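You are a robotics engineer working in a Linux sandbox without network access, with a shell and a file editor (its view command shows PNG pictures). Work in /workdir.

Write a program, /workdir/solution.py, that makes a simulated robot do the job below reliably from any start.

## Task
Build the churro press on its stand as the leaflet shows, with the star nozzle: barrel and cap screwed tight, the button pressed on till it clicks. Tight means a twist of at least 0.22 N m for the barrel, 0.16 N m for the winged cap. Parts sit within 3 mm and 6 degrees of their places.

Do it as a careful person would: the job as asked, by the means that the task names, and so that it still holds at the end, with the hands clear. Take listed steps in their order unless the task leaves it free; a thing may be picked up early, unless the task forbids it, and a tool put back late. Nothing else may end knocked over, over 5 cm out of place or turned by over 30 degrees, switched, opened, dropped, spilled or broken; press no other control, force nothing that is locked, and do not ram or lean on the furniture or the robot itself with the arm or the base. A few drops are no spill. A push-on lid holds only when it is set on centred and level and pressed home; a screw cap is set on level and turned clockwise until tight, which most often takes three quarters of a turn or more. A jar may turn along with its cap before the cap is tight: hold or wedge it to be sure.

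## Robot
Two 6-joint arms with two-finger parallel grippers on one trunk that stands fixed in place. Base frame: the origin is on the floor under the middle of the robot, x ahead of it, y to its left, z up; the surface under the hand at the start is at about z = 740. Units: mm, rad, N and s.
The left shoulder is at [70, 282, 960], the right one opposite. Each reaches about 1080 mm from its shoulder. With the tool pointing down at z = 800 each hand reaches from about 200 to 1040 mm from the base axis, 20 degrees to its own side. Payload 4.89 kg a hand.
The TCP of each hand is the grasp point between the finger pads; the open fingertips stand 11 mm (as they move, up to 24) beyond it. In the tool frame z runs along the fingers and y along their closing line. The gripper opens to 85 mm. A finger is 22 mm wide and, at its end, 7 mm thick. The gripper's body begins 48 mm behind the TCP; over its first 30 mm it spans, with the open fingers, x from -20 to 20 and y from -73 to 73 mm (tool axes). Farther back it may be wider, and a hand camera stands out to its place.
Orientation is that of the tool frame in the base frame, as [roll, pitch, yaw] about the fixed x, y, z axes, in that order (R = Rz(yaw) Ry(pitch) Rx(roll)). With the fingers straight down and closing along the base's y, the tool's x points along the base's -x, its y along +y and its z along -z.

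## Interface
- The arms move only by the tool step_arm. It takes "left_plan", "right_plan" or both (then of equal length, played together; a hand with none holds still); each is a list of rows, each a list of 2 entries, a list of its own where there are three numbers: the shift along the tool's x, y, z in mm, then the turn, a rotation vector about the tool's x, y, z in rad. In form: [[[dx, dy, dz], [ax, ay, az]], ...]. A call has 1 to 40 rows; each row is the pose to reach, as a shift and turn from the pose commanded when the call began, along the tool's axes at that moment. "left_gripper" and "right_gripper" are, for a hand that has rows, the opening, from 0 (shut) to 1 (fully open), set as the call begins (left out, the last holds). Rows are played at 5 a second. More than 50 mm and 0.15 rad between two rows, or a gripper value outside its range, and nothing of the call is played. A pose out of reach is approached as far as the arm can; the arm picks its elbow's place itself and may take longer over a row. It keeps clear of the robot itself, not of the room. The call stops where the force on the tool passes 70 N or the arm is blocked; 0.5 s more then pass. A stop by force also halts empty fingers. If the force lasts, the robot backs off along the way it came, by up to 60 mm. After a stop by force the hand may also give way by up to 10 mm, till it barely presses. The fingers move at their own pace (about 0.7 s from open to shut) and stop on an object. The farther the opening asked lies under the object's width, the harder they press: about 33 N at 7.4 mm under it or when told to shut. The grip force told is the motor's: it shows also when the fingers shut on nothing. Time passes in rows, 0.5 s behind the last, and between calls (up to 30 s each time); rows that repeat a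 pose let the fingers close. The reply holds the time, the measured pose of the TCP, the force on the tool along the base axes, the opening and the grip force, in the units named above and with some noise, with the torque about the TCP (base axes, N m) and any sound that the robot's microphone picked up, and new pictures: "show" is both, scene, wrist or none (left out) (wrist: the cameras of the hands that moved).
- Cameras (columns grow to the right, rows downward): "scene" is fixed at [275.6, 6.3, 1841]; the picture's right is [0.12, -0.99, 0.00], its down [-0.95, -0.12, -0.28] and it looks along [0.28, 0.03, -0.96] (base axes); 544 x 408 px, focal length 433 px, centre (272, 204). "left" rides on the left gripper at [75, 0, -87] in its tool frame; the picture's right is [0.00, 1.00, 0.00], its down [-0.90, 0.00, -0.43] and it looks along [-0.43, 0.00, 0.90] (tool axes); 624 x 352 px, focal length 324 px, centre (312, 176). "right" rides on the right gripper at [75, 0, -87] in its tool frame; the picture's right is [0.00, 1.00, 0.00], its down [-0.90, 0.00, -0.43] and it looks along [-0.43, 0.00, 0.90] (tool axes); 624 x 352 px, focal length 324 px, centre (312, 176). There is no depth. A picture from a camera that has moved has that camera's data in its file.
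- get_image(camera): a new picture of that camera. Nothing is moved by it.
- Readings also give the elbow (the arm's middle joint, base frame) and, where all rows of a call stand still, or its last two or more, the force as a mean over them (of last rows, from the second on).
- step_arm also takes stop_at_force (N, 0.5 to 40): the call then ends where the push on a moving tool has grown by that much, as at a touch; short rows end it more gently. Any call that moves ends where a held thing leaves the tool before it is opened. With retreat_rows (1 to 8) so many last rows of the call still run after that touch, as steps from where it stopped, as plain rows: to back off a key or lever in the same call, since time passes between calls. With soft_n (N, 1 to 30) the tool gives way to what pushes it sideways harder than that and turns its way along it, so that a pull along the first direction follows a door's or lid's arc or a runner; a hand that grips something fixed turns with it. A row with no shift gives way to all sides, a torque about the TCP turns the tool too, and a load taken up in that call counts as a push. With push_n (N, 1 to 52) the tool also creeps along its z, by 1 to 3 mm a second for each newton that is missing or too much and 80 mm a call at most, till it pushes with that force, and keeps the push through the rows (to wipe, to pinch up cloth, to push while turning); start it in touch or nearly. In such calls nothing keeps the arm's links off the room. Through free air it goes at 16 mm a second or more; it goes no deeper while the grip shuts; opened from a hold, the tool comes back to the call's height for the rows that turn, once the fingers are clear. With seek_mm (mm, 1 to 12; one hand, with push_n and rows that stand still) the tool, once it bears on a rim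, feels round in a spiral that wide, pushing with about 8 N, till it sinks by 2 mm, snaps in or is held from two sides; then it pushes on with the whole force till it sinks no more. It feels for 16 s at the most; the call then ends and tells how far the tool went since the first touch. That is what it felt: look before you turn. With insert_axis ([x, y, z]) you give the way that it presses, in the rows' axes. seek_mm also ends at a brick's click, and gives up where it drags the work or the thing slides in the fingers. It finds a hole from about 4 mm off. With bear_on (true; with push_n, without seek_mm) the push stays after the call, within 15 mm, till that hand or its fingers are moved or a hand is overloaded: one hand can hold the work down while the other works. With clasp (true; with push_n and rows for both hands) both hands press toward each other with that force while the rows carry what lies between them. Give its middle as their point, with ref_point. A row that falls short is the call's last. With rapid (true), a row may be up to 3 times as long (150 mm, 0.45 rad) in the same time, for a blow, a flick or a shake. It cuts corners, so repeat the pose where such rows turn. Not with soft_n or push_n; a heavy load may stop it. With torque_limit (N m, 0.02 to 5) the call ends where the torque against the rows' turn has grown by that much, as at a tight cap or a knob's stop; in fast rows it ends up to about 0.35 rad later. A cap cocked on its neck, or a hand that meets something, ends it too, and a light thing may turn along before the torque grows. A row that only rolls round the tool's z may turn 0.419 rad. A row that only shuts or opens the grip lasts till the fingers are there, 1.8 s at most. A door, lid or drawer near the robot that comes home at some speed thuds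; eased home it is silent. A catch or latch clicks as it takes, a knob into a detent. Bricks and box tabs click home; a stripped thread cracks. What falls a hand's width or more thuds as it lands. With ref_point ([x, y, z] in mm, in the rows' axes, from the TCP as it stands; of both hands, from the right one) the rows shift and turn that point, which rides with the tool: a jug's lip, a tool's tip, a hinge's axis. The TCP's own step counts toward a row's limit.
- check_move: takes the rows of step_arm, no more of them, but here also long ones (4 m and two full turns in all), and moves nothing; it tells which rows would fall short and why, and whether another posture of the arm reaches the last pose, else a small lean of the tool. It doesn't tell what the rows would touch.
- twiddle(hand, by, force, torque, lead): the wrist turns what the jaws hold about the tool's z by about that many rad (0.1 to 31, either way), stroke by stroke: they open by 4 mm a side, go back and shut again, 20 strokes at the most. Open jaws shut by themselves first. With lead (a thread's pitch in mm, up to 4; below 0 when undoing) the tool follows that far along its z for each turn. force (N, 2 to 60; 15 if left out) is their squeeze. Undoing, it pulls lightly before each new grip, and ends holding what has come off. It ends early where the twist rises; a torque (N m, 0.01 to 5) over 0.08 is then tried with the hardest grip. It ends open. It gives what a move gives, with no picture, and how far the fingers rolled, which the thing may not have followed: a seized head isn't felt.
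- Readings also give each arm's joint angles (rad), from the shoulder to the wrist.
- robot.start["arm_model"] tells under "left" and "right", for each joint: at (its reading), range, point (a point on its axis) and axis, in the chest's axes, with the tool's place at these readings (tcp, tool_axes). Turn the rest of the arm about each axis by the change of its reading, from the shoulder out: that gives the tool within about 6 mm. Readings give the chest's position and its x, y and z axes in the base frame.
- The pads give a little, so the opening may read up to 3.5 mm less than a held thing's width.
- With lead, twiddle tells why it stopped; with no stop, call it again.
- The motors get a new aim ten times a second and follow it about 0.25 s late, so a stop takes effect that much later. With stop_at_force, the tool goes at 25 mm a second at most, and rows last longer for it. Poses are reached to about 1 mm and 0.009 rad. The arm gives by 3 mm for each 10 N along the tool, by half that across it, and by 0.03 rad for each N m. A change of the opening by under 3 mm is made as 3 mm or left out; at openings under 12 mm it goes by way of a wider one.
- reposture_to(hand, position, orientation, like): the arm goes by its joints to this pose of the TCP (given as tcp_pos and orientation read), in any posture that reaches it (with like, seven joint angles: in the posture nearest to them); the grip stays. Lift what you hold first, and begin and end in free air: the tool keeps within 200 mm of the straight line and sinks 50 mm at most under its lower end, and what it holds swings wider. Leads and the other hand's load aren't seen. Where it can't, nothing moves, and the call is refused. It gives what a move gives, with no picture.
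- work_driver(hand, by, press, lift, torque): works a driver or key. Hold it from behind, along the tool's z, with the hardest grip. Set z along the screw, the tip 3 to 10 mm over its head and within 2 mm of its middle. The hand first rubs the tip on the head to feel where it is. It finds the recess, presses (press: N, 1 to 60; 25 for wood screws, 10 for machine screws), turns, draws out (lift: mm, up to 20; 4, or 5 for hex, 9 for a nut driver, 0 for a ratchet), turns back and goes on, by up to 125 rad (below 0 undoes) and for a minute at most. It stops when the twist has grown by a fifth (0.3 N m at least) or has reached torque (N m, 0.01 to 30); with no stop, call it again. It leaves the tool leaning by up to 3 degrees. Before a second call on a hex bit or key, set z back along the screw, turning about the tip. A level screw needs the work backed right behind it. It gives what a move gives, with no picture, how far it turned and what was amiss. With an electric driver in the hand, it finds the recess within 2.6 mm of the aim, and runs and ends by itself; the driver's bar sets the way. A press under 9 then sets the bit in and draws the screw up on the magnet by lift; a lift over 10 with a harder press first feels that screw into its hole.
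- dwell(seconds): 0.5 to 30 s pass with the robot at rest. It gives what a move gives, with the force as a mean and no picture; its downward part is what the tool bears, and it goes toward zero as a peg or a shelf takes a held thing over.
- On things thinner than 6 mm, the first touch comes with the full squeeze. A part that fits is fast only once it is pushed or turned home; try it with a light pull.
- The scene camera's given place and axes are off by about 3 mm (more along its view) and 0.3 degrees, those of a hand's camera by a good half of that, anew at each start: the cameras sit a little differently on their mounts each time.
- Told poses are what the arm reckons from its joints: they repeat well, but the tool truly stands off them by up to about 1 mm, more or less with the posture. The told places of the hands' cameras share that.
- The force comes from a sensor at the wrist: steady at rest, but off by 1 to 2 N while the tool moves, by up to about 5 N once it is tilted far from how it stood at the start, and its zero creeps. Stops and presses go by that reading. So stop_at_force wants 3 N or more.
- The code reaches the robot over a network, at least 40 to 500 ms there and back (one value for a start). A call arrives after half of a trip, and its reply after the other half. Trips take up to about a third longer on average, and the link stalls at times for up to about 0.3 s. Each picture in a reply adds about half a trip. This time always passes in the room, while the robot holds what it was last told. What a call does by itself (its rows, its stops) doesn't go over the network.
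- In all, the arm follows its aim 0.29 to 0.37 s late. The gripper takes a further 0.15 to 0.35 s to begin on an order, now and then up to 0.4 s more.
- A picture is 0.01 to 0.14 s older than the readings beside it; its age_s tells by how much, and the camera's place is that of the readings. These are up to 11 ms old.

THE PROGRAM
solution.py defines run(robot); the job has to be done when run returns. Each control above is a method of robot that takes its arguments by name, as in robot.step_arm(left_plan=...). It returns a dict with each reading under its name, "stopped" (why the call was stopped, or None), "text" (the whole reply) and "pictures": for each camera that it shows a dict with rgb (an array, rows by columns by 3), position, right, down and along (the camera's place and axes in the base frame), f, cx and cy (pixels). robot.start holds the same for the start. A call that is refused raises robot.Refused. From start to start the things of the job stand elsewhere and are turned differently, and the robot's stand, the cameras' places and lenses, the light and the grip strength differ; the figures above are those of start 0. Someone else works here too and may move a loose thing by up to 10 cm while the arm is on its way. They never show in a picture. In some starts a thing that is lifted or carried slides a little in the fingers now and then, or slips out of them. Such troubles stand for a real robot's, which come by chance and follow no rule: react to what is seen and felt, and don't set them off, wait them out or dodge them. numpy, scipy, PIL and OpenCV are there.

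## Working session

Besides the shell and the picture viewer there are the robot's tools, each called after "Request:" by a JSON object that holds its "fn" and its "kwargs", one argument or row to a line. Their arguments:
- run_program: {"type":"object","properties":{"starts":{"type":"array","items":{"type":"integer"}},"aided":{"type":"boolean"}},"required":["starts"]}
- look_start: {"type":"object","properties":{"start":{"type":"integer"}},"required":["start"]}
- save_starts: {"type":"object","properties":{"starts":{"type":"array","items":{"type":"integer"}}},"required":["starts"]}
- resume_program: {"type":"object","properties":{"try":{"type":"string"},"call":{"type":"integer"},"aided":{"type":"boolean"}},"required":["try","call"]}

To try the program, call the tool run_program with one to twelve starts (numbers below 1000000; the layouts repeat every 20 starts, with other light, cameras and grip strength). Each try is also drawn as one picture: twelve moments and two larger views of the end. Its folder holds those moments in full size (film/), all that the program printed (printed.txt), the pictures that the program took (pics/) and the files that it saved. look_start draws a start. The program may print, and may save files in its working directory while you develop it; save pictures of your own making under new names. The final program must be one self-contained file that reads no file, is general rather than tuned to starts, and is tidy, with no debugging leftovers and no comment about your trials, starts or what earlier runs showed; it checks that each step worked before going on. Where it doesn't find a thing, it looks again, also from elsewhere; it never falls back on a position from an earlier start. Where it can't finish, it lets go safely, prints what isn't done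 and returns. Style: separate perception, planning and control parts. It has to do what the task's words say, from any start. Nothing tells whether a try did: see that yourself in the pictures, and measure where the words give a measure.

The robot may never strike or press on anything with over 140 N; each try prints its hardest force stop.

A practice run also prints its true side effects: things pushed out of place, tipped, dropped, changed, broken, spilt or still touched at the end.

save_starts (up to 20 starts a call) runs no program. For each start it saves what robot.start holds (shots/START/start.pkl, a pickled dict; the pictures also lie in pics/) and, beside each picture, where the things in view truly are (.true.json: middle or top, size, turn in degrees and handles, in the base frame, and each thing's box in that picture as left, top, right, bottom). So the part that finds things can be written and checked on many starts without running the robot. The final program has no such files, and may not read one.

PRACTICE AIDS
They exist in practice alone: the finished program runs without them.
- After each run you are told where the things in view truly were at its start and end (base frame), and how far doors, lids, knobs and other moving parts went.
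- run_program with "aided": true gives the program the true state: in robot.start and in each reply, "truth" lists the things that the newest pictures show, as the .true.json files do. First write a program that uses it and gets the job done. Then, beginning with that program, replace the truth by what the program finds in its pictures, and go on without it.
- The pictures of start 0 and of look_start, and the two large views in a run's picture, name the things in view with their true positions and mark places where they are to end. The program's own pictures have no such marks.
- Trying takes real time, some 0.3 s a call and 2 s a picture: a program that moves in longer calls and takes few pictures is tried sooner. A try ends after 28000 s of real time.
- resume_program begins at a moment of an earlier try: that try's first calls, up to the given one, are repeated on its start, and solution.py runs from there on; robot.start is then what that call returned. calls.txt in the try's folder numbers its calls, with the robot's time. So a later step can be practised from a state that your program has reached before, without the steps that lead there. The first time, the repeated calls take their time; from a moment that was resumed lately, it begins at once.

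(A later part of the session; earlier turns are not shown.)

```bash
cd /workdir && cat src/p3b_plan.py
```

```text
class Terrain:
    """The height of whatever stands on each square millimetre, things being widened by a margin."""
    CORNER, SIZE = np.array([-100, -900]), (1800, 1500)
    LINK = 55  # the radius of forearm and wrist

    def __init__(self, things, table, margin):
        self.heights, self.wider = np.full((2, *self.SIZE), table, np.float32)
        layers = [layer for part, pose in things for solid in part.solids
                  for layer in self.layers(place(pose, solid.corners), 1 if abs(pose[2, 2]) > 0.99 else 8)]
        for top, outline in sorted(layers, key=lambda layer: layer[0]):
            hull = cv2.convexHull(np.rint(outline - self.CORNER).astype(np.int32))
            for heights, width in ((self.heights, margin), (self.wider, margin + self.LINK)):
                cv2.fillConvexPoly(heights, hull, top)
                cv2.polylines(heights, [hull], True, top, 2 * width)

    @staticmethod
    def layers(corners, count):
        """A convex body as level slabs, each a top height and the outline of all above its floor."""
        levels = np.linspace(corners[:, 2].min() - 1e-3, corners[:, 2].max(), count + 1)
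        for floor, top in zip(levels, levels[1:]):
            above, below = corners[corners[:, 2] > floor], corners[corners[:, 2] <= floor][:, None]
            cuts = above + (below - above) * ((above[:, 2] - floor) / (above[:, 2] - below[..., 2]))[..., None]
            yield float(top), np.vstack([above, cuts.reshape(-1, 3)])[:, :2]

    def level_off(self, level):
        """Take all that is lower than a level, or barely higher, for a floor at that level."""
        self.heights[self.heights < level + 3] = level
        return self

    def under(self, points, wider=False):
        x, y = np.moveaxis(np.rint(points[..., :2] - self.CORNER).astype(int), -1, 0)
        return (self.wider if wider else self.heights)[y.clip(0, self.SIZE[0] - 1), x.clip(0, self.SIZE[1] - 1)]

    def headroom(self, kinematics, tools, riding):
        """For each tool pose, how far the arm and the points that ride with the tool could sink."""
        points = riding @ tools[:, :3, :3].transpose(0, 2, 1) + tools[:, None, :3, 3]
        joints = np.stack(kinematics.joints(tools)[0], 1)
        links = np.concatenate(np.linspace(joints[:, :-1], joints[:, 1:], 9), 1)
        return np.minimum((points[..., 2] - self.under(points)).min(1),
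                          (links[..., 2] - self.LINK - self.under(links, True)).min(1))


def piece_skin(corners, spacing=8.0):
    """Points over the surface of a piece of the hand."""
    box = corners[[0, 1, 3, 2, 4, 5, 7, 6]].reshape(2, 2, 2, 3)
    counts = [int(np.linalg.norm(np.diff(box, axis=k), axis=-1).max() / spacing) + 2 for k in range(3)]
    shares = np.array(list(product(*(np.linspace(0, 1, count) for count in counts))))
    shares = shares[((shares == 0) | (shares == 1)).any(1)]
    return np.einsum("ni,nj,nk,ijkd->nd", *(np.column_stack([1 - s, s]) for s in shares.T), box)


@lru_cache(maxsize=None)
def hand_points(gap):
    """Points over the whole hand, up to the wrist, in the tool frame."""
    shaft = [Round(45, z, z + 1).rim(0, 36)[0] for z in range(-190, -99, 10)]
    return np.vstack([*map(piece_skin, finger_pieces(gap) + body_pieces()), *shaft])


def riding_points(gap, load=None):
    """Points over the hand and its load, which is a part and that part's pose in the tool frame."""
    loaded = [place(load[1], points) for points in (load[0].corners, load[0].skin)] if load else []
    return np.vstack([hand_points(round(gap)), *loaded])


@dataclass(frozen=True)
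class Hold:
    """A way for the pads to close on a part. Its angles are in degrees."""
    width: float  # of the part between the pads
    spot: tuple  # the point of the part that comes midway between them
    bite: float  # how far the fingertips go beyond that spot
    swing: float = 180  # how far the hand may be turned about the closing line
    step: float = 15  # between the directions in which the pads may close
    phase: float = 0  # of the first of those directions, from the part's y
    by_faces: bool = False  # whether they close along the part's axis instead of across it
    play: float = 14  # by which the fingers are opened more than the width
    lean: float = 62  # how far the hand may be off the upright
    roll: float = 17  # how far the closing line may be off level

    @property
    def opening(self):
        return min(self.width + self.play, FULL_GAP)

    @lru_cache(maxsize=None)
    def grasps(self, part):
        """The tool poses, in the part's frame, that give this hold and that the open hand can advance to."""
        spot = shift(self.spot) @ turn(-X * np.pi / 2 * self.by_faces)
        tip = turn(Y * np.pi) @ shift(Z * (self.bite - fingertip(self.width)))
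        swings = [swing for swing in range(-180, 180, 15) if abs(swing) <= self.swing]
        grasps = [turn(Z * spin * DEG) @ spot @ turn(Y * swing * DEG) @ tip
                  for spin in np.arange(self.phase, self.phase + 360, self.step) for swing in swings]
        swept = np.vstack([hand_points(round(self.opening - 2)) + Z * ahead for ahead in (0.9, -7, -15)])
        return np.array([grasp for grasp in grasps if part.distance(place(grasp, swept)).min() > 0])


# The hold by which each part is set into the press, and the height over its seat at which the
# hand's way down ends: on the start of a thread or of the catch, or with the fingers on the ring.
FITTING = {
    RING: (Hold(56, (0, 0, 20), 7, swing=0, step=60, phase=30), 0),
    STAR: (Hold(46, (0, 0, 10), 8.7, swing=0), 22.7),
    SEAL: (Hold(8.8, (0, 18.3, 5), 4, swing=0, play=7.2), 13),
    BARREL: (Hold(47, (0, 0, 105), 10, swing=0), 7.5),
    PLUNGER: (Hold(12, (0, 0, 144), 10, swing=15, play=24), 0),
    CAP: (Hold(55, (0, 0, 15), 8, swing=0, step=180), 6),
    HANDLE: (Hold(23.6, (0, 0, 11), 8, swing=0, step=180), 0),
    BUTTON: (Hold(24, (0, 0, 12), 8, swing=0), 1.5)}
# The holds by which a part is brought nearer or turned the right way up, the best first.
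HANDLING = {
    STAND: [Hold(70.3, (0, 0, z), bite, swing, step=60, phase=30) for z, bite, swing in ((26, 7, 0), (27, 5, 30))],
    RING: [Hold(56, (0, 0, 16), 7, step=60, phase=30), Hold(64.7, (0, 0, 14), 5, step=60),
           Hold(56, (0, 0, 24), 7, step=60, phase=30)],
    STAR: [Hold(46, (0, 0, z), bite) for z, bite in ((9, 7), (9, 4), (10, 2))],
    SEAL: [Hold(8.8, (0, 18.3, 5), 4, swing=15, play=7.2)],
    BARREL: [Hold(47, (0, 0, z), 11) for z in (85, 45, 105)],
    PLUNGER: [Hold(12, (0, 0, z), bite, play=24) for z, bite in ((70, 3), (110, 5), (144, 10), (40, 5))],
    CAP: [*(Hold(55, (0, 0, z), 5, step=180, phase=phase, lean=77, roll=35) for z in (14, 5) for phase in (0, -30, 30)),
          Hold(17.7, (0, 27.5, 8.85), 14, swing=30, step=180, by_faces=True, roll=50)],
    HANDLE: [Hold(23.6, (0, 0, 11), 8, step=180, roll=35),
             *(Hold(23.6, (x, 0, 14), 4, step=180, play=8, roll=35) for x in (0, -35, 35)),
             *(Hold(15.8, (x, 11.8, 7.9), 9, swing=45, step=180, by_faces=True, play=10, roll=55) for x in (0, -35, 35))],
    BUTTON: [Hold(24, (0, 0, 12), 3), Hold(24, (0, 0, 4), 3)]}
# The turns from upright at which a flat part can be let go on the table to tip over upright.
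TIPPING = {CAP: [X * 55 * DEG, Y * 60 * DEG], HANDLE: [X * 42 * DEG]}


@dataclass
class Transfer:
    """A plan to take a part with one arm and to bring it to a pose."""
    part: Part
    side: str
    hold: Hold
    grasp: np.ndarray
    goal: np.ndarray
    into_press: bool
    mishaps: int = 0


class Planner:
    """Chooses arms, grasps, free spots and paths from what the scene holds."""
    CRUISE = 290.0  # height of an empty hand's TCP over the table
    HOVER = 22.0

    def __init__(self, scene, kinematics, sights):
        """For each arm: its kinematics, and what gives its camera's sight at a tool pose and opening."""
        self.scene, self.kinematics, self.sights = scene, kinematics, sights
        self.failed = []  # the tool poses in which it went wrong to take a part

    def terrain(self, margin, *but):
        return Terrain(self.scene.things(*but), self.scene.table, margin)

    def station(self, x, y, heading):
        """A pose high over the table, the camera looking down and along the heading."""
        return upright([x, y, self.scene.table + 360], heading) @ turn(Y * np.pi)

    def lookout(self, side, point):
        """A pose at cruising height from which the camera looks at a point of the table."""
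        kinematics = self.kinematics[side]
        outward = unit((point - kinematics.base) * [1, 1, 0])
        for back in range(105, 600, 20):
            spot = (point - back * outward) * [1, 1, 0] + Z * (self.scene.table + self.CRUISE)
            pose = kinematics.pose(spot, -Z, 0.0)
            if kinematics.reaches(pose):
                return pose
        return kinematics.pose(point * [1, 1, 0] + Z * (self.scene.table + self.CRUISE), -Z, np.pi / 2)

    def nearest_arm(self, point):
        return min(self.kinematics, key=lambda side: np.linalg.norm(self.kinematics[side].base - point))

    def serves(self, side, point, height):
        kinematics = self.kinematics[side]
        return kinematics.reaches(kinematics.pose(np.array([*point[:2], self.scene.table + height]), -Z, 0.0))

    def builders(self, point):
        """The arms that can work on a press that stands at a point."""
        return [side for side in self.kinematics if self.serves(side, point, 300)]

    def route(self, side, start, goal, gap, load=None):
        """Poses from start to goal, or None. An empty hand goes far only high up; a load is kept low."""
        kinematics, table, riding = self.kinematics[side], self.scene.table, riding_points(gap, load)
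        terrain = self.terrain(18, load and load[0])
        shunned = np.array([pose[:2, 3] for part, pose in self.scene.things() if part in BYSTANDERS] or [[0, 0]])

        def over_everything(detour, floor):
            via = shift(detour) @ kinematics.blend(start, goal, 0.5)
            path = np.array([start, *kinematics.between(start, via, 25, 0.14), *kinematics.between(via, goal, 25, 0.14)])
            need = path[:, 2, 3] - terrain.headroom(kinematics, path, riding) + (14 if load else 20)
            need[[0, -1]] = np.maximum(need[[0, -1]], (start[2, 3], goal[2, 3]))
            need = ndimage.maximum_filter1d(np.maximum(need, floor), 3)
            path[:, 2, 3] = np.minimum(np.maximum.accumulate(need), np.maximum.accumulate(need[::-1])[::-1])
            return path

        def risk(path):
            """The length of a path, weighed by how far a load would fall and by what it might hit."""
            near = np.linalg.norm(path[1:, None, :2, 3] - shunned, axis=2).min(1) < 80
            return np.linalg.norm(np.diff(path[:, :3, 3], axis=0), axis=1) @ (1 + (path[1:, 2, 3] - table) / 40 + 4 * near)

        detours = [np.zeros(3)] + [place(turn(Z * k * np.pi / 4), X * far) for far in (80, 160) for k in range(8)]
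        low = load or np.linalg.norm(goal[:2, 3] - start[:2, 3]) < 130
        floors = [table] if low else table + self.CRUISE - np.arange(0, 300, 40)
        paths = (over_everything(detour, floor) for floor in floors for detour in detours)
        paths = (path for path in paths if kinematics.joints(path)[1].all())
        path = min(paths, key=risk, default=None) if load else next(paths, None)
        return None if path is None else [*path, goal]

    def backed_off(self, part, pose, tool, hold):
        """The tool pose, drawn back along its axis until the open fingertips are clear above or behind the part."""
        corners = place(pose, part.corners) - place(tool, Z * fingertip(hold.opening))
        above, behind = (corners[:, 2].max() + self.HOVER) / max(-tool[2, 2], 0.1), self.HOVER - (corners @ tool[:3, 2]).min()
        return tool @ shift(-Z * max(min(above, behind), self.HOVER))

    def clear(self, side, terrain, part, pose, grasp, hold):
        """Whether the open hand can advance to a grasp on a part in this pose, and shut."""
        tool, kinematics = pose @ grasp, self.kinematics[side]
        way = np.linspace(tool, self.backed_off(part, pose, tool, hold), 6)
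        return (kinematics.reaches(*way) and terrain.headroom(kinematics, way[:1], hand_points(round(hold.width)))[0] > 1
                and terrain.headroom(kinematics, way, hand_points(round(hold.opening))).min() > 1)

    def vantage(self, side, spots, wanted, gap=FULL_GAP, load=None):
        """Of some tool poses, raised where they need it, the one that shows the wanted parts best.

        The nearer that it is to the first, the better.
        """
        kinematics, spots, held = self.kinematics[side], np.array(spots), load and load[0]
        headroom = self.terrain(6, held).headroom(kinematics, spots, riding_points(gap, load))
        spots[:, 2, 3] += np.maximum(8 - headroom, 0)

        def merit(spot):
            sight, hiding = self.sights[side](spot, gap), [(held, spot @ load[1])] if load else []
            worth = [sight.worth(p, self.scene.poses[p], self.scene.things(p, held) + hiding) for p in wanted]
            return np.mean(worth) - np.linalg.norm(spot[:3, 3] - spots[0, :3, 3]) / 400

        return max(spots[kinematics.joints(spots)[1]], key=merit, default=spots[0])

    def viewpoint(self, side, part, tool, hold):
        """A pose over a grasp, where the hand can open wide and see the part from close by."""
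        kinematics, spots = self.kinematics[side], [self.backed_off(part, self.scene.poses[part], tool, hold)]
        if tool[2, 2] > -0.99:
            above = raised(tool, spots[0][2, 3] - tool[2, 3])
            spots += [above, kinematics.pose(above[:3, 3], -Z, kinematics.twist(tool))]
        return self.vantage(side, [spot @ shift(-Z * more) for spot in spots for more in (0, 30, 60, 100)], [part])

    def beside(self, side, tool, gap, load):
        """A pose near one over the press, from which the camera sees past a held part to the press."""
        across = unit(tool[:3, 1] * [1, 1, 0])
        offsets = product((0, -45, 45, 90, 150), (0, -35, 35, -70, 70))
        spots = [shift(back * np.cross(Z, across) + aside * across) @ tool for back, aside in offsets]
        return self.vantage(side, spots, [STAND, GOES_ON[load[0]]], gap, load)

    def transfers(self, part, pose, holds, goals, into_press=False):
        """For each goal that can be had, the cheapest way to take a part from a pose to it; the cheapest first."""
        goals, options = np.array(goals), []
        hover = self.scene.top() + self.HOVER - goals[0, 2, 3] if into_press else 40.0
        here = self.terrain(3, part).level_off(place(pose, part.corners)[:, 2].min() - 0.5)
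        for side, hold in product(self.builders(goals[0, :3, 3]) if into_press else self.kinematics, holds):
            kinematics, grasps = self.kinematics[side], hold.grasps(part)
            grasps = grasps[np.isfinite(self.strain(kinematics, hold, pose @ grasps))]
            grasps = grasps[[self.clear(side, here, part, pose, grasp, hold) for grasp in grasps]]
            picks, puts = pose @ grasps, goals[:, None] @ grasps
            cost = sum(self.strain(kinematics, hold, tools) for tools in (picks, raised(picks, 40), puts, raised(puts, hover)))
            cost += np.linalg.norm(puts[..., :3, 3] - picks[:, :3, 3], axis=-1) / 60 + 0.2 * holds.index(hold)
            cost += 0.5 * np.abs(kinematics.twist(puts) - kinematics.twist(picks))
            cost += np.linalg.norm(pose[:3, 3] - kinematics.base) / 200
            for tool in self.failed:
                cost += 3 * (np.abs((picks - tool) / [0.4, 0.4, 0.4, 15]).max((1, 2)) < 1)
            options += [(cost[g, k], g, side, hold, grasps[k]) for g, k in np.argwhere(np.isfinite(cost))]
        there, had = self.terrain(3, part), set()
        for _, g, side, hold, grasp in sorted(options, key=lambda option: option[0])[:4000]:
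            if g not in had and self.clear(side, there, part, goals[g], grasp, hold):
                had.add(g)
                yield Transfer(part, side, hold, grasp, goals[g], into_press)

    @staticmethod
    def strain(kinematics, hold, tools):
        """How awkward each tool pose is for an arm; infinite where it won't do."""
        reached = kinematics.joints(tools.reshape(-1, 4, 4))[1].reshape(tools.shape[:-2])
        lean, roll = np.arccos(np.clip(-tools[..., 2, 2], -1, 1)), np.abs(tools[..., 2, 1])
        cost = 3 * lean ** 2 + 8 * np.maximum(lean - 0.9, 0) + 2 * roll + 0.02 * kinematics.twist(tools) ** 4
        return np.where(reached & (lean < hold.lean * DEG) & (roll < np.sin(hold.roll * DEG)), cost, np.inf)

    def fitting(self, part, pose):
        """A transfer of a part from a pose straight into the press, or None."""
        (hold, entry), seat = FITTING[part], self.scene.seat(part)
        step = part.period if part in KEYED else 15 * DEG
        goals = [raised(seat, entry + 6) @ turn(Z * yaw) for yaw in np.arange(0, 2 * np.pi - 0.01, step)]
        return next(self.transfers(part, pose, [hold], goals, True), None) if tilt_of(pose) < 50 * DEG else None

    def free_spots(self, part, pose, radius, sides, height, step=20):
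        """Spots of the table that have room and that one of the arms serves up to a height, the nearest first."""
        terrain, here = self.terrain(radius, part), place(pose, part.middle)
        offsets = step * (np.argwhere(np.ones((2 * (700 // step) + 1,) * 2)) - 700 // step)
        spots = np.column_stack([here[:2] + offsets, np.full(len(offsets), self.scene.table)])
        spots = spots[(terrain.under(spots) < self.scene.table + 1) & (spots[:, 0] > 380) & (np.abs(spots[:, 1]) < 380)]
        spots = spots[np.argsort(np.linalg.norm(spots - here, axis=1))]
        return (spot for spot in spots if any(self.serves(side, spot, height) for side in sides))

    def relays(self, part, pose, stance):
        """Transfers of a part to free spots of the table, where it is to be tilted as the stance is."""
        spin = np.arctan2(stance[2, 1], stance[2, 0]) - np.arctan2(pose[2, 1], pose[2, 0])
        stance = stance @ turn(Z * (spin - (wrap(spin, part.period) if part.period else 0)))
        stance = part.resting(shift(-place(stance, part.middle)) @ stance, 4)
        radius = int(np.linalg.norm(place(stance, part.corners)[:, :2], axis=1).max()) + 40
        spots = islice(self.free_spots(part, pose, radius, self.builders(self.scene.poses[STAND][:3, 3]), 380, 50), 40)
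        goals, tried = [upright(spot, yaw) @ stance for spot in spots for yaw in np.arange(24) * 15 * DEG], []
        for plan in self.transfers(part, pose, HANDLING[part], goals) if goals else ():
            if not any(np.abs((plan.goal - goal)[:3, 2:] / [0.6, 40]).max() < 1 for goal in tried):
                tried.append(plan.goal)
                yield plan

    def next_move(self, part, pose, most_tilt=np.inf, tries=24):
        """The first of the transfers that bring a part from a pose into the press, or None.

        A part that can't go straight in is put down on the way: nearer, or more nearly upright.
        """
        plan = self.fitting(part, pose)
        if plan:
            return plan
        for stance in sorted([*part.rests, *map(turn, TIPPING.get(part, ()))], key=tilt_of):
            for plan in islice(self.relays(part, pose, stance), tries) if tilt_of(stance) < most_tilt else ():
                after = plan.goal if tilt_of(stance) > 80 * DEG else upright(plan.goal[:3, 3], yaw_of(plan.goal))
                if self.next_move(part, part.resting(after, self.scene.table), tilt_of(after) - 0.1, 3):
                    return plan
        return None

    def way_out(self, plan, in_hand):
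        """The transfer, changed so that it ends on a free spot of the table."""
        part, kinematics = plan.part, self.kinematics[plan.side]
        rest = part.resting(shift(-place(plan.goal, part.middle)) @ plan.goal)
        spots = self.free_spots(part, self.scene.poses[part], int(part.radius) + 40, [plan.side], 380)
        goals = (upright(spot + 4 * Z, yaw) @ rest for spot in spots for yaw in np.array([0, 1, -1, 2]) * np.pi / 2)
        goal = next((goal for goal in goals if kinematics.reaches(goal @ inverse(in_hand))), plan.goal)
        return Transfer(part, plan.side, plan.hold, plan.grasp, goal, False)

    def stand_move(self, stand, pose):
        """A transfer of the stand, unturned, to the nearest spot where the press can be built, or None."""
        goals = [upright(spot + 2 * Z, yaw_of(pose)) for spot in islice(self.free_spots(stand, pose, 85, self.kinematics, 325), 40)]
        return next(self.transfers(stand, pose, HANDLING[stand], goals), None) if goals else None

    def room_to_turn(self, side, part, tool, sense):
        """How far a hand can turn about a part on the press, anticlockwise (1) or clockwise (-1)."""
        kinematics, axis = self.kinematics[side], self.scene.seat(part)[:3, 3]
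        tools = np.array([nudged(tool, np.r_[0, 0, 0, Z * sense * k * 5 * DEG], axis) for k in range(1, 72)])
        riding = hand_points(round(FITTING[part][0].opening))
        headroom = self.terrain(10, part, *self.scene.built).headroom(kinematics, tools, riding)
        return 5 * DEG * np.argmin(np.append(kinematics.joints(tools)[1] & (headroom > 10), False))
```

```bash
cd /workdir && cat src/p2b_find.py src/p4_control.py
```

```text
RESTING = (30, 30, 0.5, 0.005, 0.005, 1.0)
PROPPED = (30, 30, 10, 0.3, 0.3, 1.0)
JITTER = (1.0, 1.0, 0.5, 0.005, 0.005, 0.02)
UPRIGHT_BONUS = 0.015


def paint_match(part, pose, view, shown):
    """The share of the shown skin that has its proper colour, each colour counting alike."""
    pixels, colours = view.project(place(pose, part.skin[shown])), part.skin_colours[shown]
    return np.mean([view.at(view.masks[c], pixels[colours == c]).mean() for c in set(colours)] or [0])


def agreement(part, pose, view, others=()):
    """How well one view bears out a pose, from 0 to about 0.7, and how much of the part it shows."""
    facing = ~part.hides(part.skin, place(inverse(pose), view.eye))
    shown = facing & view.shows(place(pose, part.skin), others)
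    share = shown.sum() / max(facing.sum(), 1)
    trace = Trace(part, pose, view, others) if share > 0.15 else None
    if trace is None or len(trace.points) <= 5:
        return 0.0, 0.0
    return trace.match(pose, 1.2)[3].mean() * min(1.0, 0.15 + 1.1 * paint_match(part, pose, view, shown)), share


def joint_agreement(part, pose, views, others):
    """The agreement over several views, each of which may be slightly off."""
    total = weight = 0.0
    for view in views:
        own = fit(part, pose, [view], JITTER, others, (3, 1.5)) if len(views) > 1 else pose
        score, share = agreement(part, own, view, others)
        total, weight = total + score * share ** 2, weight + share ** 2
    return total / (weight + 0.2)


def patches(part, view, others, table):
    """Outlines of the patches on a plain ground or on the press that have the part's colour and size."""
    colour, size = part.solids[0].colour, np.ptp(part.key_corners, axis=0).max()
    free = view.clear.copy()
    for other, pose in others:
        for solid in other.solids:
            if solid.colour == colour or other is LEAFLET:
                view.blot(free, place(pose, solid.corners), 2)
    mask = free * view.masks["bright" if colour == "white" else colour]
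    cleanings = (cv2.MORPH_CLOSE, cv2.MORPH_OPEN) if part in (PLUNGER, BUTTON) else (cv2.MORPH_CLOSE,)
    masks = [cv2.morphologyEx(mask, cleaning, np.ones((3, 3))) for cleaning in cleanings]
    for contour in (c for m in masks for c in cv2.findContours(m, cv2.RETR_EXTERNAL, cv2.CHAIN_APPROX_NONE)[0]):
        middle, sides, _ = cv2.minAreaRect(contour)
        if len(contour) > 10 and on_table(view.on_level(np.array(middle), table)):
            levels = floors(part, view, np.array(middle), others, table)
            lengths = [max(sides) * place(view.back, view.on_level(np.array(middle), z))[2] / view.f for z in levels]
            rim = contour[:, 0] + 6 * unit(contour[:, 0] - np.array(middle))
            if (0.4 * size < max(lengths) and min(lengths) < 1.5 * size + 25
                    and (len(levels) > 1 or view.at(view.masks["plain"], rim).mean() > 0.3)):
                yield cv2.convexHull(contour.astype(np.float32)), levels


def on_table(point):
    return 150 < point[0] < 1300 and abs(point[1]) < 750


def floors(part, view, pixel, others, table):
    """The heights at which a part that shows at a pixel could rest: on the table or on a thing."""
    levels = [table]
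    for other, pose in others:
        for solid in other.solids if other not in (LEAFLET, PLUNGER) else ():
            top = place(pose, solid.corners)[:, 2].max()
            near = solid.distance(place(inverse(pose), view.on_level(pixel, top))) < part.radius
            if near and top < view.eye[2] - 60 and min(abs(top - level) for level in levels) > 4:
                levels.append(top)
    return levels


def suggestions(part, view, patch, levels, leans):
    """Poses in which the part would look like the patch, each with a rough score."""
    key, pixel, area = part.solids[0].corners.mean(0), np.array(cv2.minAreaRect(patch)[0]), cv2.contourArea(patch)
    for rest, level, lean in product(part.rests, levels, leans):
        period = part.period if abs(rest[2, 2]) > 0.99 else 2 * np.pi
        count = max(1, int(np.ceil(period * min(part.radius, 200) / 14)))
        ranked = []
        for yaw in np.arange(count) * period / count:
            pose = part.resting(lean @ turn(Z * yaw) @ rest, level)
            seen = place(pose, key)
            pose[:3, 3] += view.on_level(pixel, seen[2]) - seen
            corners = part.key_corners
            if part is BARREL:
                corners = corners[~part.hides(corners, place(inverse(pose), view.eye))]
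            if len(corners) < 3 or (part is LEAFLET and pose[0, 2] > -0.5):
                continue
            hull = view.hull(place(pose, corners))
            own, miss = cv2.contourArea(hull), pixel - cv2.minAreaRect(hull)[0]
            if not 0.25 * own < area < 2.5 * own:
                continue
            pose[:3, 3] += view.on_level(pixel + miss, seen[2]) - view.on_level(pixel, seen[2])
            hull += miss.astype(np.float32)
            common = cv2.intersectConvexConvex(hull, patch)[0]
            shown = view.at(view.clear, view.project(place(pose, part.skin))) > 0
            ranked.append((common / (own + area - common) * paint_match(part, pose, view, shown), pose))
        yield from sorted(ranked, key=lambda pair: -pair[0])[:1 if count < 12 else 4]


def plausibility(part, pose, others, table):
    """1 for a pose that touches the table or a thing; less for one that floats or cuts into them."""
    points, middle = place(pose, np.vstack([part.corners, part.skin])), place(pose, part.middle)
    gaps = [other.distance(place(inverse(where), points)).min() for other, where in others
            if np.linalg.norm(place(where, other.middle) - middle) < part.radius + other.radius]
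    return 1 / (1 + (min([points[:, 2].min() - table, *gaps]) / 6) ** 2)


def alike(part, a, b, distance=6.0):
    """Whether two poses of a part are about the same."""
    twist = abs(wrap(yaw_of(inverse(a) @ b), part.period)) if part.period else 0.0
    return (np.linalg.norm(place(a, part.middle) - place(b, part.middle)) < distance
            and a[:3, 2] @ b[:3, 2] > np.cos(10 * DEG) and twist < 10 * DEG)


def best_spin(part, pose, views, others):
    """The pose, turned about its z until the part's edges match best."""
    def match(spun):
        return sum(trace.match(spun, 1.5)[3].sum() for trace in traces)

    traces = traces_of(part, pose, views, others)
    return max((pose @ turn(Z * spin) for spin in np.arange(-0.5, 0.5, 1 / 40) * part.period), key=match)


def settle(part, pose, views, others, slack=RESTING, scope=15):
    """The fit of a part that lies about as the pose says."""
    turning = 0.15 * (part.period > 0 or abs(pose[2, 2]) < 0.9)
    freedoms = np.diag([scope, scope, 0, 0, 0, turning])[[0, 1, 5]]
    pose = vote(part, pose, views, others, freedoms)
    if slack is PROPPED:
        pose = fit(part, pose, views, slack, others, (4, 4, 3, 3))
    pose = fit(part, pose, views, slack, others)
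    if part is STAND:  # its outline tells nothing of how it is turned
        pose = fit(part, best_spin(part, pose, views, others), views, slack, others)
    return pose


def candidates(part, views, others, table, guesses=(), least=0.15, propped=False):
    """Poses in which the views might show a part: resting on something level or, if `propped`, leaning any way."""
    slack, leans, tries = RESTING, [np.eye(4)], 12
    if propped:
        slack, tries = PROPPED, 24
        leans += [turn(place(turn(Z * k * np.pi / 4), X * tilt * DEG)) for tilt in (20, 42) for k in range(8)]
    leads = [(score * plausibility(part, pose, others, table) ** 0.3, pose, view)
             for view in views for patch, levels in patches(part, view, others, table)
             for score, pose in suggestions(part, view, patch, levels, leans) if score > 0.25]
    poses, tried = [settle(part, guess, views, others, slack) for guess in guesses], []
    for _, pose, view in sorted(leads, key=lambda lead: -lead[0]):
        if len(tried) < tries and not any(alike(part, pose, p) for p in tried):
            tried.append(pose)
            pose = settle(part, pose, [view], others, slack)
            if agreement(part, pose, view, others)[0] > least and not any(alike(part, pose, p, 2) for p in poses):
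                poses.append(fit(part, pose, views, slack, others, (4, 3, 2, 1.5)) if len(views) > 1 else pose)
    return poses


def likeliest(part, poses, views, others, table):
    """Of some poses, the one that the views bear out best, with its agreement and its merit."""
    def judged(pose):
        score = joint_agreement(part, pose, views, others)
        return pose, score, score * plausibility(part, pose, others, table) + UPRIGHT_BONUS * pose[2, 2]

    return max(map(judged, poses), key=lambda verdict: verdict[2], default=(None, 0.0, 0.0))


# ======================================================================================
# Control: one arm with its gripper and camera
# ======================================================================================

class Mishap(Exception):
    """A step went otherwise than planned."""


class Arm:
    """Moves one hand through poses of the base frame, and keeps its latest readings."""
    ROWS = 20
    GIVE = 0.4  # mm by which the arm gives for each newton of a push
    SLOP = np.repeat([0.6, 0.005], 3)  # by how much a pose is reached otherwise than commanded

    def __init__(self, robot, side):
        self.robot, self.side = robot, side
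        self.kinematics = Kinematics(robot.start["arm_model"][side], np.array(robot.start["chest position"]))
        self.read(robot.start)
        self.aim = self.pose
        self.pictures = [robot.start["pictures"][side]]
        self.mount = told_mount(self.pictures[0], self.pose)
        self.held_width = None
        self.heard = ""

    def read(self, reply):
        self.reply, self.gap = reply, reply[f"{self.side}_finger_gap"]
        self.pose = shift(reply[f"{self.side}_tcp_pos"])
        self.pose[:3, :3] = Rotation.from_euler("xyz", reply[f"{self.side}_orientation"]).as_matrix()
        self.bearing = reply[f"{self.side}_wrist_force"][2]
        self.twisting = reply[f"{self.side}_wrist_torque"][2]

    def play(self, poses, gap=None, **options):
        """Play poses as rows. Returns why they were cut short, or None."""
        if gap is not None:
            options[f"{self.side}_gripper"] = gap / FULL_GAP
        for first in range(0, len(poses), self.ROWS):
            batch = np.array(poses[first:first + self.ROWS])
            options[f"{self.side}_plan"] = [[row[:3, 3].tolist(), rotvec_of(row).tolist()] for row in inverse(self.aim) @ batch]
            try:
                self.read(self.robot.step_arm(**options))
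            except self.robot.Refused as refusal:
                raise Mishap(f"a move was refused: {refusal}") from None
            lag = np.r_[batch[-1, :3, 3] - self.pose[:3, 3], rotvec_of(batch[-1] @ inverse(self.pose))]
            self.aim = nudged(self.pose, np.clip(lag, -self.SLOP, self.SLOP), self.pose[:3, 3])
            stop = self.reply["stopped"]
            self.heard += self.reply["text"].partition("heard")[2]
            if self.held_width and ("left the tool" in (stop or "") or self.gap < self.held_width / 2):
                self.held_width = None
                raise Mishap("it slipped out of the fingers")
            if stop:
                return stop
        return None

    def rows(self, goals, step):
        poses = [self.aim]
        for goal in goals:
            poses += self.kinematics.between(poses[-1], goal, step, 0.14)
        return poses[1:]

    def move(self, *goals, step=30.0, gap=None):
        """Go straight from goal to goal through free air. If that fails, go back the way it came."""
        way = [self.aim, *self.rows(goals, step)]
        stop = self.play(way[1:], gap)
        if stop or np.linalg.norm(self.pose[:3, 3] - goals[-1][:3, 3]) > 8:
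            got = np.argmin([np.abs((pose - self.pose) / [1, 1, 1, 200]).sum() for pose in way])
            self.play(self.rows(way[got::-1], step))
            raise Mishap(f"the arm didn't get where it was sent: {stop or 'it fell short'}")

    def touch(self, goal, force=4.0, step=2.0):
        """Go slowly towards a goal. Returns whether something was met on the way."""
        return self.play(self.rows([goal], step), stop_at_force=force) is not None

    def push(self, force, seek=None):
        """Push straight down and ease off; with seek, feel round that far for an opening first."""
        options = {"seek_mm": seek, "insert_axis": (-self.aim[2, :3]).tolist()} if seek else {}
        self.play([self.aim] * 8, push_n=force, **options)
        self.play([raised(self.aim, self.GIVE * max(self.bearing, 0))] * 2)

    def screw(self, axis, angle, step, **options):
        """Turn clockwise about an upright axis. Returns how far the hand turned."""
        start, count = self.pose, int(np.ceil(abs(angle) / step))
        twist = self.kinematics.twist(start)
        self.play([nudged(self.aim, np.r_[0, 0, 0, -Z * angle * (k + 1) / count], axis) for k in range(count)], **options)
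        return twist - self.kinematics.twist(self.pose)

    def shut(self, width):
        """Close on something of about this width."""
        self.play([self.aim] * 6, gap=0.0)
        if not width - 4.5 < self.gap < width + 2.5:
            raise Mishap(f"the fingers closed to {self.gap:.0f} mm instead of {width:.0f}")
        self.held_width = width

    def open(self, gap):
        self.held_width = None
        self.play([self.aim] * 4, gap=gap)

    def wait(self, seconds):
        self.read(self.robot.dwell(seconds=seconds))

    def steady_twisting(self):
        """The torque about the upright, as the mean of a few readings at rest."""
        readings = []
        for _ in range(4):
            self.wait(0.5)
            readings.append(self.twisting)
        return np.mean(readings)

    def picture(self):
        self.play([self.aim], show="wrist")
        return self.reply["pictures"][self.side]

    def sight(self, tool, gap):
        return Sight(self.pictures[0], self.mount, tool, gap)

    def look(self):
        picture = self.picture()
        return View(picture, self.mount, self.pose, self.gap)

    def calibrate(self):
        """Measure the camera's true place on the open fingers. Returns whether they were made out."""
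        self.pictures.append(self.picture())
        mount, match = true_mount(self.pictures, self.mount)
        if match > 0.45:
            self.mount = mount
        return match > 0.45
```

```bash
cd /workdir && cat src/p1_shapes.py
```

```text
"""Build the churro press on its stand, in the order of the leaflet.

Units are mm, rad, N and N m. A pose is a 4 x 4 matrix. The frame of a part has its origin in
the middle of the part's underside and its z pointing up, as the part sits in the finished press.

The file has five sections: shapes, perception, planning, control and the job itself.
"""
from contextlib import suppress
from dataclasses import dataclass
from functools import lru_cache
from itertools import islice, product

import cv2
import numpy as np
from scipy import ndimage
from scipy.spatial.transform import Rotation

# ======================================================================================
# Shapes: poses, solids, and the models of the parts and of the hand
# ======================================================================================

X, Y, Z = np.eye(3)
DEG = np.pi / 180
TABLE_GUESS = 740.0


def unit(v):
    return v / np.sqrt((v * v).sum(-1, keepdims=True) + 1e-18)


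def wrap(angle, period=2 * np.pi):
    return (angle + period / 2) % period - period / 2


def turn(rotvec):
    """The pose that turns about the origin by a rotation vector."""
    pose = np.eye(4)
    pose[:3, :3] = cv2.Rodrigues(np.asarray(rotvec, float))[0]
    return pose


def shift(vector):
    pose = np.eye(4)
    pose[:3, 3] = vector
    return pose


def frame(origin, y_axis, z_axis):
    return np.vstack([np.column_stack([np.cross(y_axis, z_axis), y_axis, z_axis, origin]), [0, 0, 0, 1]])


def inverse(pose):
    back = np.eye(4)
    back[:3, :3] = pose[:3, :3].T
    back[:3, 3] = -pose[:3, 3] @ pose[:3, :3]
    return back


def place(pose, points):
    return np.asarray(points, float) @ pose[:3, :3].T + pose[:3, 3]


def rotvec_of(pose):
    return Rotation.from_matrix(pose[:3, :3]).as_rotvec()


def yaw_of(pose):
    return np.arctan2(pose[1, 0], pose[0, 0])


def tilt_of(pose):
    return np.arccos(np.clip(pose[2, 2], -1, 1))


def upright(position, yaw=0.0):
    return shift(position) @ turn(Z * yaw)


def raised(pose, height):
    return shift(Z * height) @ pose


def nudged(pose, step, pivot):
    """The pose shifted by step[:3] and turned by step[3:] about the pivot."""
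    return shift(pivot + step[:3]) @ turn(step[3:]) @ shift(-pivot) @ pose


def line_samples(a, b, spacing):
    """Points along a line that keep off its ends, with the line's direction at each."""
    count = max(1, int(np.linalg.norm(b - a) / spacing))
    points = a + np.outer((np.arange(count) + 0.5) / count, b - a)
    return points, np.tile(unit(b - a), (count, 1))


def side_and_ends(side, z, low, high):
    """Signed distance from a drawn-out outline, given the distance from that outline."""
    ends = np.maximum(low - z, z - high)
    return np.where((side > 0) & (ends > 0), np.hypot(side, ends), np.maximum(side, ends))


def nonzero(values):
    return np.where(np.abs(values) < 1e-9, 1e-9, values)


class Round:
    """A cylinder along z or, with another top radius, a cut cone."""

    def __init__(self, radius, low, high, colour=None, top_radius=None):
        self.radii = (radius, radius if top_radius is None else top_radius)
        self.slope = (self.radii[1] - radius) / (high - low)
        self.low, self.high, self.colour = low, high, colour
        self.corners = np.vstack([self.rim(end, 24)[0] for end in (0, 1)])

    def rim(self, end, count):
        a = np.arange(count) * 2 * np.pi / count
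        r, z = self.radii[end], (self.low, self.high)[end]
        return (np.column_stack([r * np.cos(a), r * np.sin(a), np.full(count, z)]),
                np.column_stack([-np.sin(a), np.cos(a), np.zeros(count)]))

    def distance(self, p):
        side = np.hypot(p[..., 0], p[..., 1]) - np.interp(p[..., 2], (self.low, self.high), self.radii)
        return side_and_ends(side, p[..., 2], self.low, self.high)

    def side_crossings(self, p, way):
        """How far along each ray it meets the side, were that endless."""
        radius, growth = self.radii[0] + self.slope * (p[:, 2] - self.low), self.slope * way[:, 2]
        a = nonzero(way[:, 0] ** 2 + way[:, 1] ** 2 - growth ** 2)
        b = (p[:, :2] * way[:, :2]).sum(1) - radius * growth
        root = np.sqrt(np.maximum(b ** 2 - a * (p[:, 0] ** 2 + p[:, 1] ** 2 - radius ** 2), 0))
        return np.column_stack([(-b - root) / a, (-b + root) / a])

    def edges(self, spacing):
        return [self.rim(end, max(16, int(2 * np.pi * self.radii[end] / spacing))) for end in (0, 1)]

    def outline(self, eye, spacing):
        """The two lines along which the side turns away from an eye."""
        reach, radius = np.hypot(eye[0], eye[1]), self.radii[0]
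        if reach < radius + 1 or self.slope:
            return []
        angles = np.arctan2(eye[1], eye[0]) + np.array([-1, 1]) * np.arccos(radius / reach)
        feet = radius * np.column_stack([np.cos(angles), np.sin(angles), [0, 0]])
        return [line_samples(f + self.low * Z, f + self.high * Z, spacing) for f in feet]


class Prism:
    """A convex, anticlockwise polygon drawn out along z."""

    def __init__(self, outline, low, high, colour=None):
        self.base = np.column_stack([outline, np.zeros(len(outline))])
        self.low, self.high, self.colour = low, high, colour
        self.normals = unit(np.cross(np.roll(self.base, -1, 0) - self.base, Z))
        self.offsets = (self.normals * self.base).sum(1)
        self.corners = np.vstack([self.base + low * Z, self.base + high * Z])

    def distance(self, p):
        return side_and_ends((p @ self.normals.T - self.offsets).max(-1), p[..., 2], self.low, self.high)

    def side_crossings(self, p, way):
        """How far along each ray it enters and leaves the sides, were they endless."""
        closing = nonzero(way @ self.normals.T)
        steps = (self.offsets - p @ self.normals.T) / closing
        return np.column_stack([np.where(closing < 0, steps, -1e6).max(1), np.where(closing > 0, steps, 1e6).min(1)])

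    def edges(self, spacing):
        low, high = np.split(self.corners, 2)
        pairs = [*zip(low, np.roll(low, 1, 0)), *zip(high, np.roll(high, 1, 0)), *zip(low, high)]
        return [line_samples(a, b, spacing) for a, b in pairs]

    def outline(self, eye, spacing):
        return []


def polygon(sides, across_flats, low, high, colour=None, phase=0.0):
    """A regular prism, one flat of which faces along x."""
    a = phase + (np.arange(sides) + 0.5) * 2 * np.pi / sides
    radius = across_flats / 2 / np.cos(np.pi / sides)
    return Prism(radius * np.column_stack([np.cos(a), np.sin(a)]), low, high, colour)


def block(length, width, low, high, colour=None, middle=(0, 0)):
    signs = np.array([[1, 1], [-1, 1], [-1, -1], [1, -1]])
    return Prism(signs * [length / 2, width / 2] + middle, low, high, colour)


class Part:
    """A rigid thing: solids less holes. It is looked for by the colour of its first solid.

    `period` is the turn about z after which it looks the same (0 for a round thing). `tips` are
    the turns, besides none, after which it can rest on a level surface.
    """

    def __init__(self, name, solids, holes=(), period=0.0, tips=(), spacing=3.0):
        self.name, self.solids, self.holes = name, solids, holes
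        self.period, self.spacing = period, spacing
        self.corners = np.vstack([s.corners for s in solids])
        self.key_corners = np.vstack([s.corners for s in solids if s.colour == solids[0].colour])
        self.middle = (self.corners.min(0) + self.corners.max(0)) / 2
        self.radius = np.linalg.norm(self.corners - self.middle, axis=1).max()
        self.height = self.corners[:, 2].max()
        self.levels = np.unique([(s.low, s.high) for s in (*solids, *holes)])
        self.rests = [turn(t) for t in (np.zeros(3), *tips)]
        self.edge_points, self.edge_directions = self.on_surface(lambda s: s.edges(spacing))
        self.skin, self.skin_colours = self.skin_samples()

    def resting(self, pose, level=0.0):
        """The pose, raised or lowered until the part's lowest point lies at the level."""
        return raised(pose, level - place(pose, self.corners)[:, 2].min())

    def distance(self, p):
        """Signed distance of points in the part's frame from its surface."""
        d = np.min([s.distance(p) for s in self.solids], 0)
        for hole in self.holes:
            d = np.maximum(d, -hole.distance(p))
        return d

    def on_surface(self, samples_of):
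        """Samples of every solid and hole, without those that are buried or cut away."""
        points, directions = [np.empty((0, 3))], [np.empty((0, 3))]
        for shape in (*self.solids, *self.holes):
            rivals = self.holes if shape in self.holes else (*self.solids, *self.holes)
            for p, d in samples_of(shape):
                probe = np.column_stack([p[:, :2], np.clip(p[:, 2], shape.low + 0.05, shape.high - 0.05)])
                keep = np.ones(len(p), bool)
                for rival in rivals:
                    keep &= rival.distance(probe) > -0.01 if rival is not shape else True
                points.append(p[keep])
                directions.append(d[keep])
        points, directions = np.vstack(points), np.vstack(directions)
        once = np.unique(points.round(2), axis=0, return_index=True)[1]
        return points[once], directions[once]

    def skin_samples(self, per_solid=120):
        """Points strewn over the outer surface, with the colour at each."""
        random = np.random.default_rng(0)
        points, colours = [], []
        for solid in self.solids:
            p = random.uniform(solid.corners.min(0) - 1, solid.corners.max(0) + 1, (60000, 3))
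            depth = solid.distance(p)
            p = p[(depth > 0) & (depth < 0.3) & (self.distance(p) > 0)]
            for hole in self.holes:
                p = p[hole.distance(p) > 1]
            points.append(p[:per_solid])
            colours += [solid.colour] * len(points[-1])
        return np.vstack(points), np.array(colours)

    def edges_from(self, eye):
        """Points and directions of all edges and outlines, hidden or not, for an eye."""
        points, directions = self.on_surface(lambda s: s.outline(eye, self.spacing))
        return np.vstack([self.edge_points, points]), np.vstack([self.edge_directions, directions])

    def hides(self, points, eye):
        """Whether the part lies between each point and the eye, all in the part's frame."""
        way, length = unit(eye - points), np.linalg.norm(eye - points, axis=1)[:, None]
        steps = [s.side_crossings(points, way) for s in (*self.solids, *self.holes)]
        steps.append((self.levels - points[:, 2:]) / nonzero(way[:, 2:]))
        steps = np.sort(np.clip(np.hstack(steps), 0, length), 1)
        halfway = (steps[:, 1:] + steps[:, :-1]) / 2
        depth = self.distance(points[:, None] + way[:, None] * halfway[..., None])
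        return (depth < -0.05).any(1)


ON_SIDE, OVER = Y * np.pi / 2, Y * np.pi


def nozzle(name, colour, holes, period):
    return Part(name, [Round(23, 0, 10, colour)], holes, period, tips=[ON_SIDE], spacing=2.5)


STAND = Part("stand", [Round(70, 13, 16, "black", 66), Round(70, 0, 13, "black"), polygon(6, 70.3, 16, 26, "black")],
             [polygon(6, 57, 16, 24.5), polygon(6, 60, 24.5, 26)], period=60 * DEG, spacing=4.0)
RING = Part("nozzle ring", [polygon(6, 56, 0, 28, "red")], [Round(24, 4, 28), Round(15, 0, 4)],
            period=60 * DEG, tips=[OVER, ON_SIDE])
STAR = nozzle("star nozzle", "yellow", [polygon(3, 9.8, 0, 10, phase=a) for a in (0, np.pi)], 60 * DEG)
SEAL = Part("seal", [Round(23, 0, 5, "white")], [Round(17.5, 0, 5)])
BARREL = Part("barrel", [Round(23.5, 101.5, 107.5, "red"), Round(23.5, 0, 101.5, "steel"), Round(23.5, 107.5, 129, "steel")],
              [Round(20.7, 0, 129)], tips=[ON_SIDE, OVER], spacing=4.0)
PLUNGER = Part("plunger", [Round(19.8, 0, 15, "black"), Round(6, 15, 168, "mirror"), Round(4, 168, 191.7, "mirror"),
                           Round(4, 191.7, 193.2, "mirror", 2.8)], tips=[Y * 95 * DEG])
CAP = Part("winged cap", [Round(27.5, 0, 17.7, "red"), block(115.6, 15.6, 10.3, 16.1, "red")],
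           [Round(6.5, 13.5, 17.7), Round(24, 0, 13.5)], period=np.pi, tips=[OVER, X * np.pi / 2])
HANDLE = Part("wooden handle", [block(103.3, 23.6, 0, 15.8, "wood")], [Round(4.7, 0, 15.8)],
              period=np.pi, tips=[X * np.pi / 2])
BUTTON = Part("button", [Round(12, 0, 12.3, "black"), Round(12, 12.3, 16, "black", 8)], [Round(4.3, 0, 10)],
              tips=[OVER, ON_SIDE], spacing=1.5)
SEAL_REST = Part("seal rest", [block(68, 12, 0, 12, "wood")], period=np.pi)
ROUND_NOZZLE = nozzle("round nozzle", "green", [Round(6, 0, 10)], 0.0)
SQUARE_NOZZLE = nozzle("square nozzle", "blue", [polygon(4, 11, 0, 10)], 90 * DEG)

# The leaflet is a board that leans back; its origin is the dark disc of its view from above.
LEAFLET = Part("leaflet", [Round(34, 0, 0.1, "black"), block(420, 300, -2, 0, "white", middle=(-126, 103))],
               period=2 * np.pi, spacing=8.0)
LEAFLET.rests = [turn(X * 60 * DEG)]

PRESS = (STAND, RING, STAR, SEAL, BARREL, PLUNGER, CAP, HANDLE, BUTTON)
BYSTANDERS = (SEAL_REST, ROUND_NOZZLE, SQUARE_NOZZLE)
# Height of each part's underside over the table in the finished press.
SEAT = {STAND: 0, RING: 16, STAR: 20, SEAL: 30, BARREL: 35, PLUNGER: 35, CAP: 153, HANDLE: 203, BUTTON: 219}
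# The part whose axis each one is centred on as it goes in.
GOES_ON = {RING: STAND, STAR: RING, SEAL: RING, BARREL: RING, PLUNGER: BARREL, CAP: BARREL, HANDLE: PLUNGER, BUTTON: PLUNGER}
KEYED = (RING, CAP, HANDLE)  # the parts whose turn about that axis matters

FULL_GAP = 85.0
PALM = 48.0  # the gripper's body begins this far behind the TCP


def fingertip(gap):
    """How far the fingertips, which move on an arc, stand beyond the TCP."""
    return np.sqrt(57.15 ** 2 - (gap / 2 - 4.9) ** 2) - 32.5


def finger_pieces(gap):
    """Convex pieces of the fingers and their links, each as 8 corners in the tool frame."""
    tip, face = fingertip(gap), gap / 2
    sections = [  # half width along x, then the (y, z) corners
        (11, [(face, tip), (face + 7.5, tip), (face + 7.5, tip - 38), (face, tip - 38)]),
        (11, [(face + 7, tip - 6), (face + 14, tip - 6), (face + 14, tip - 42), (face + 7, tip - 42)]),
        (15, [(face + 1, tip - 38), (face + 32, tip - 42), (face + 32, tip - 56), (face + 1, tip - 52)]),
        (20, [(face + 1, tip - 42), (face + 14, tip - 46), (24, -84), (4, -70)]),
        (9, [(face + 18, tip - 44), (face + 32, tip - 44), (68, tip - 100), (40, tip - 100)])]
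    return [np.array([(x, side * y, z) for x in (-half, half) for y, z in corners])
            for side in (-1, 1) for half, corners in sections]


def body_pieces():
    """The gripper's body and the camera, in the same form as the finger pieces."""
    sections = [((-20, 20), [(-24, -PALM), (24, -PALM), (43, -100), (-43, -100)]),
                ((62, 99), [(-19, -80), (19, -80), (19, -116), (-19, -116)])]
    return [np.array([(x, y, z) for x in xs for y, z in corners]) for xs, corners in sections]


class FingerEdges:
    """The sharp, straight edges of the open fingers, which their camera always sees."""
    middle, radius = np.zeros(3), 0.0
    LINES = [((11, 49.42, -25.2), (11, 49.42, 6.9)), ((11, 44.29, -25.2), (11, 44.29, 6.9)),
             ((11, 44.8, -26.19), (11, 48.9, -26.19)), ((11, 44.8, 7.86), (11, 48.9, 7.86)),
             ((-11, 42.81, -14.2), (-11, 42.81, 3.9))]

    def edges_from(self, eye):
        lines = [np.array(line) * [1, side, 1] for line in self.LINES for side in (-1, 1)]
        samples = [line_samples(a, b, np.linalg.norm(b - a) / 16.5) for a, b in lines]
        return tuple(np.vstack(column) for column in zip(*samples))
```

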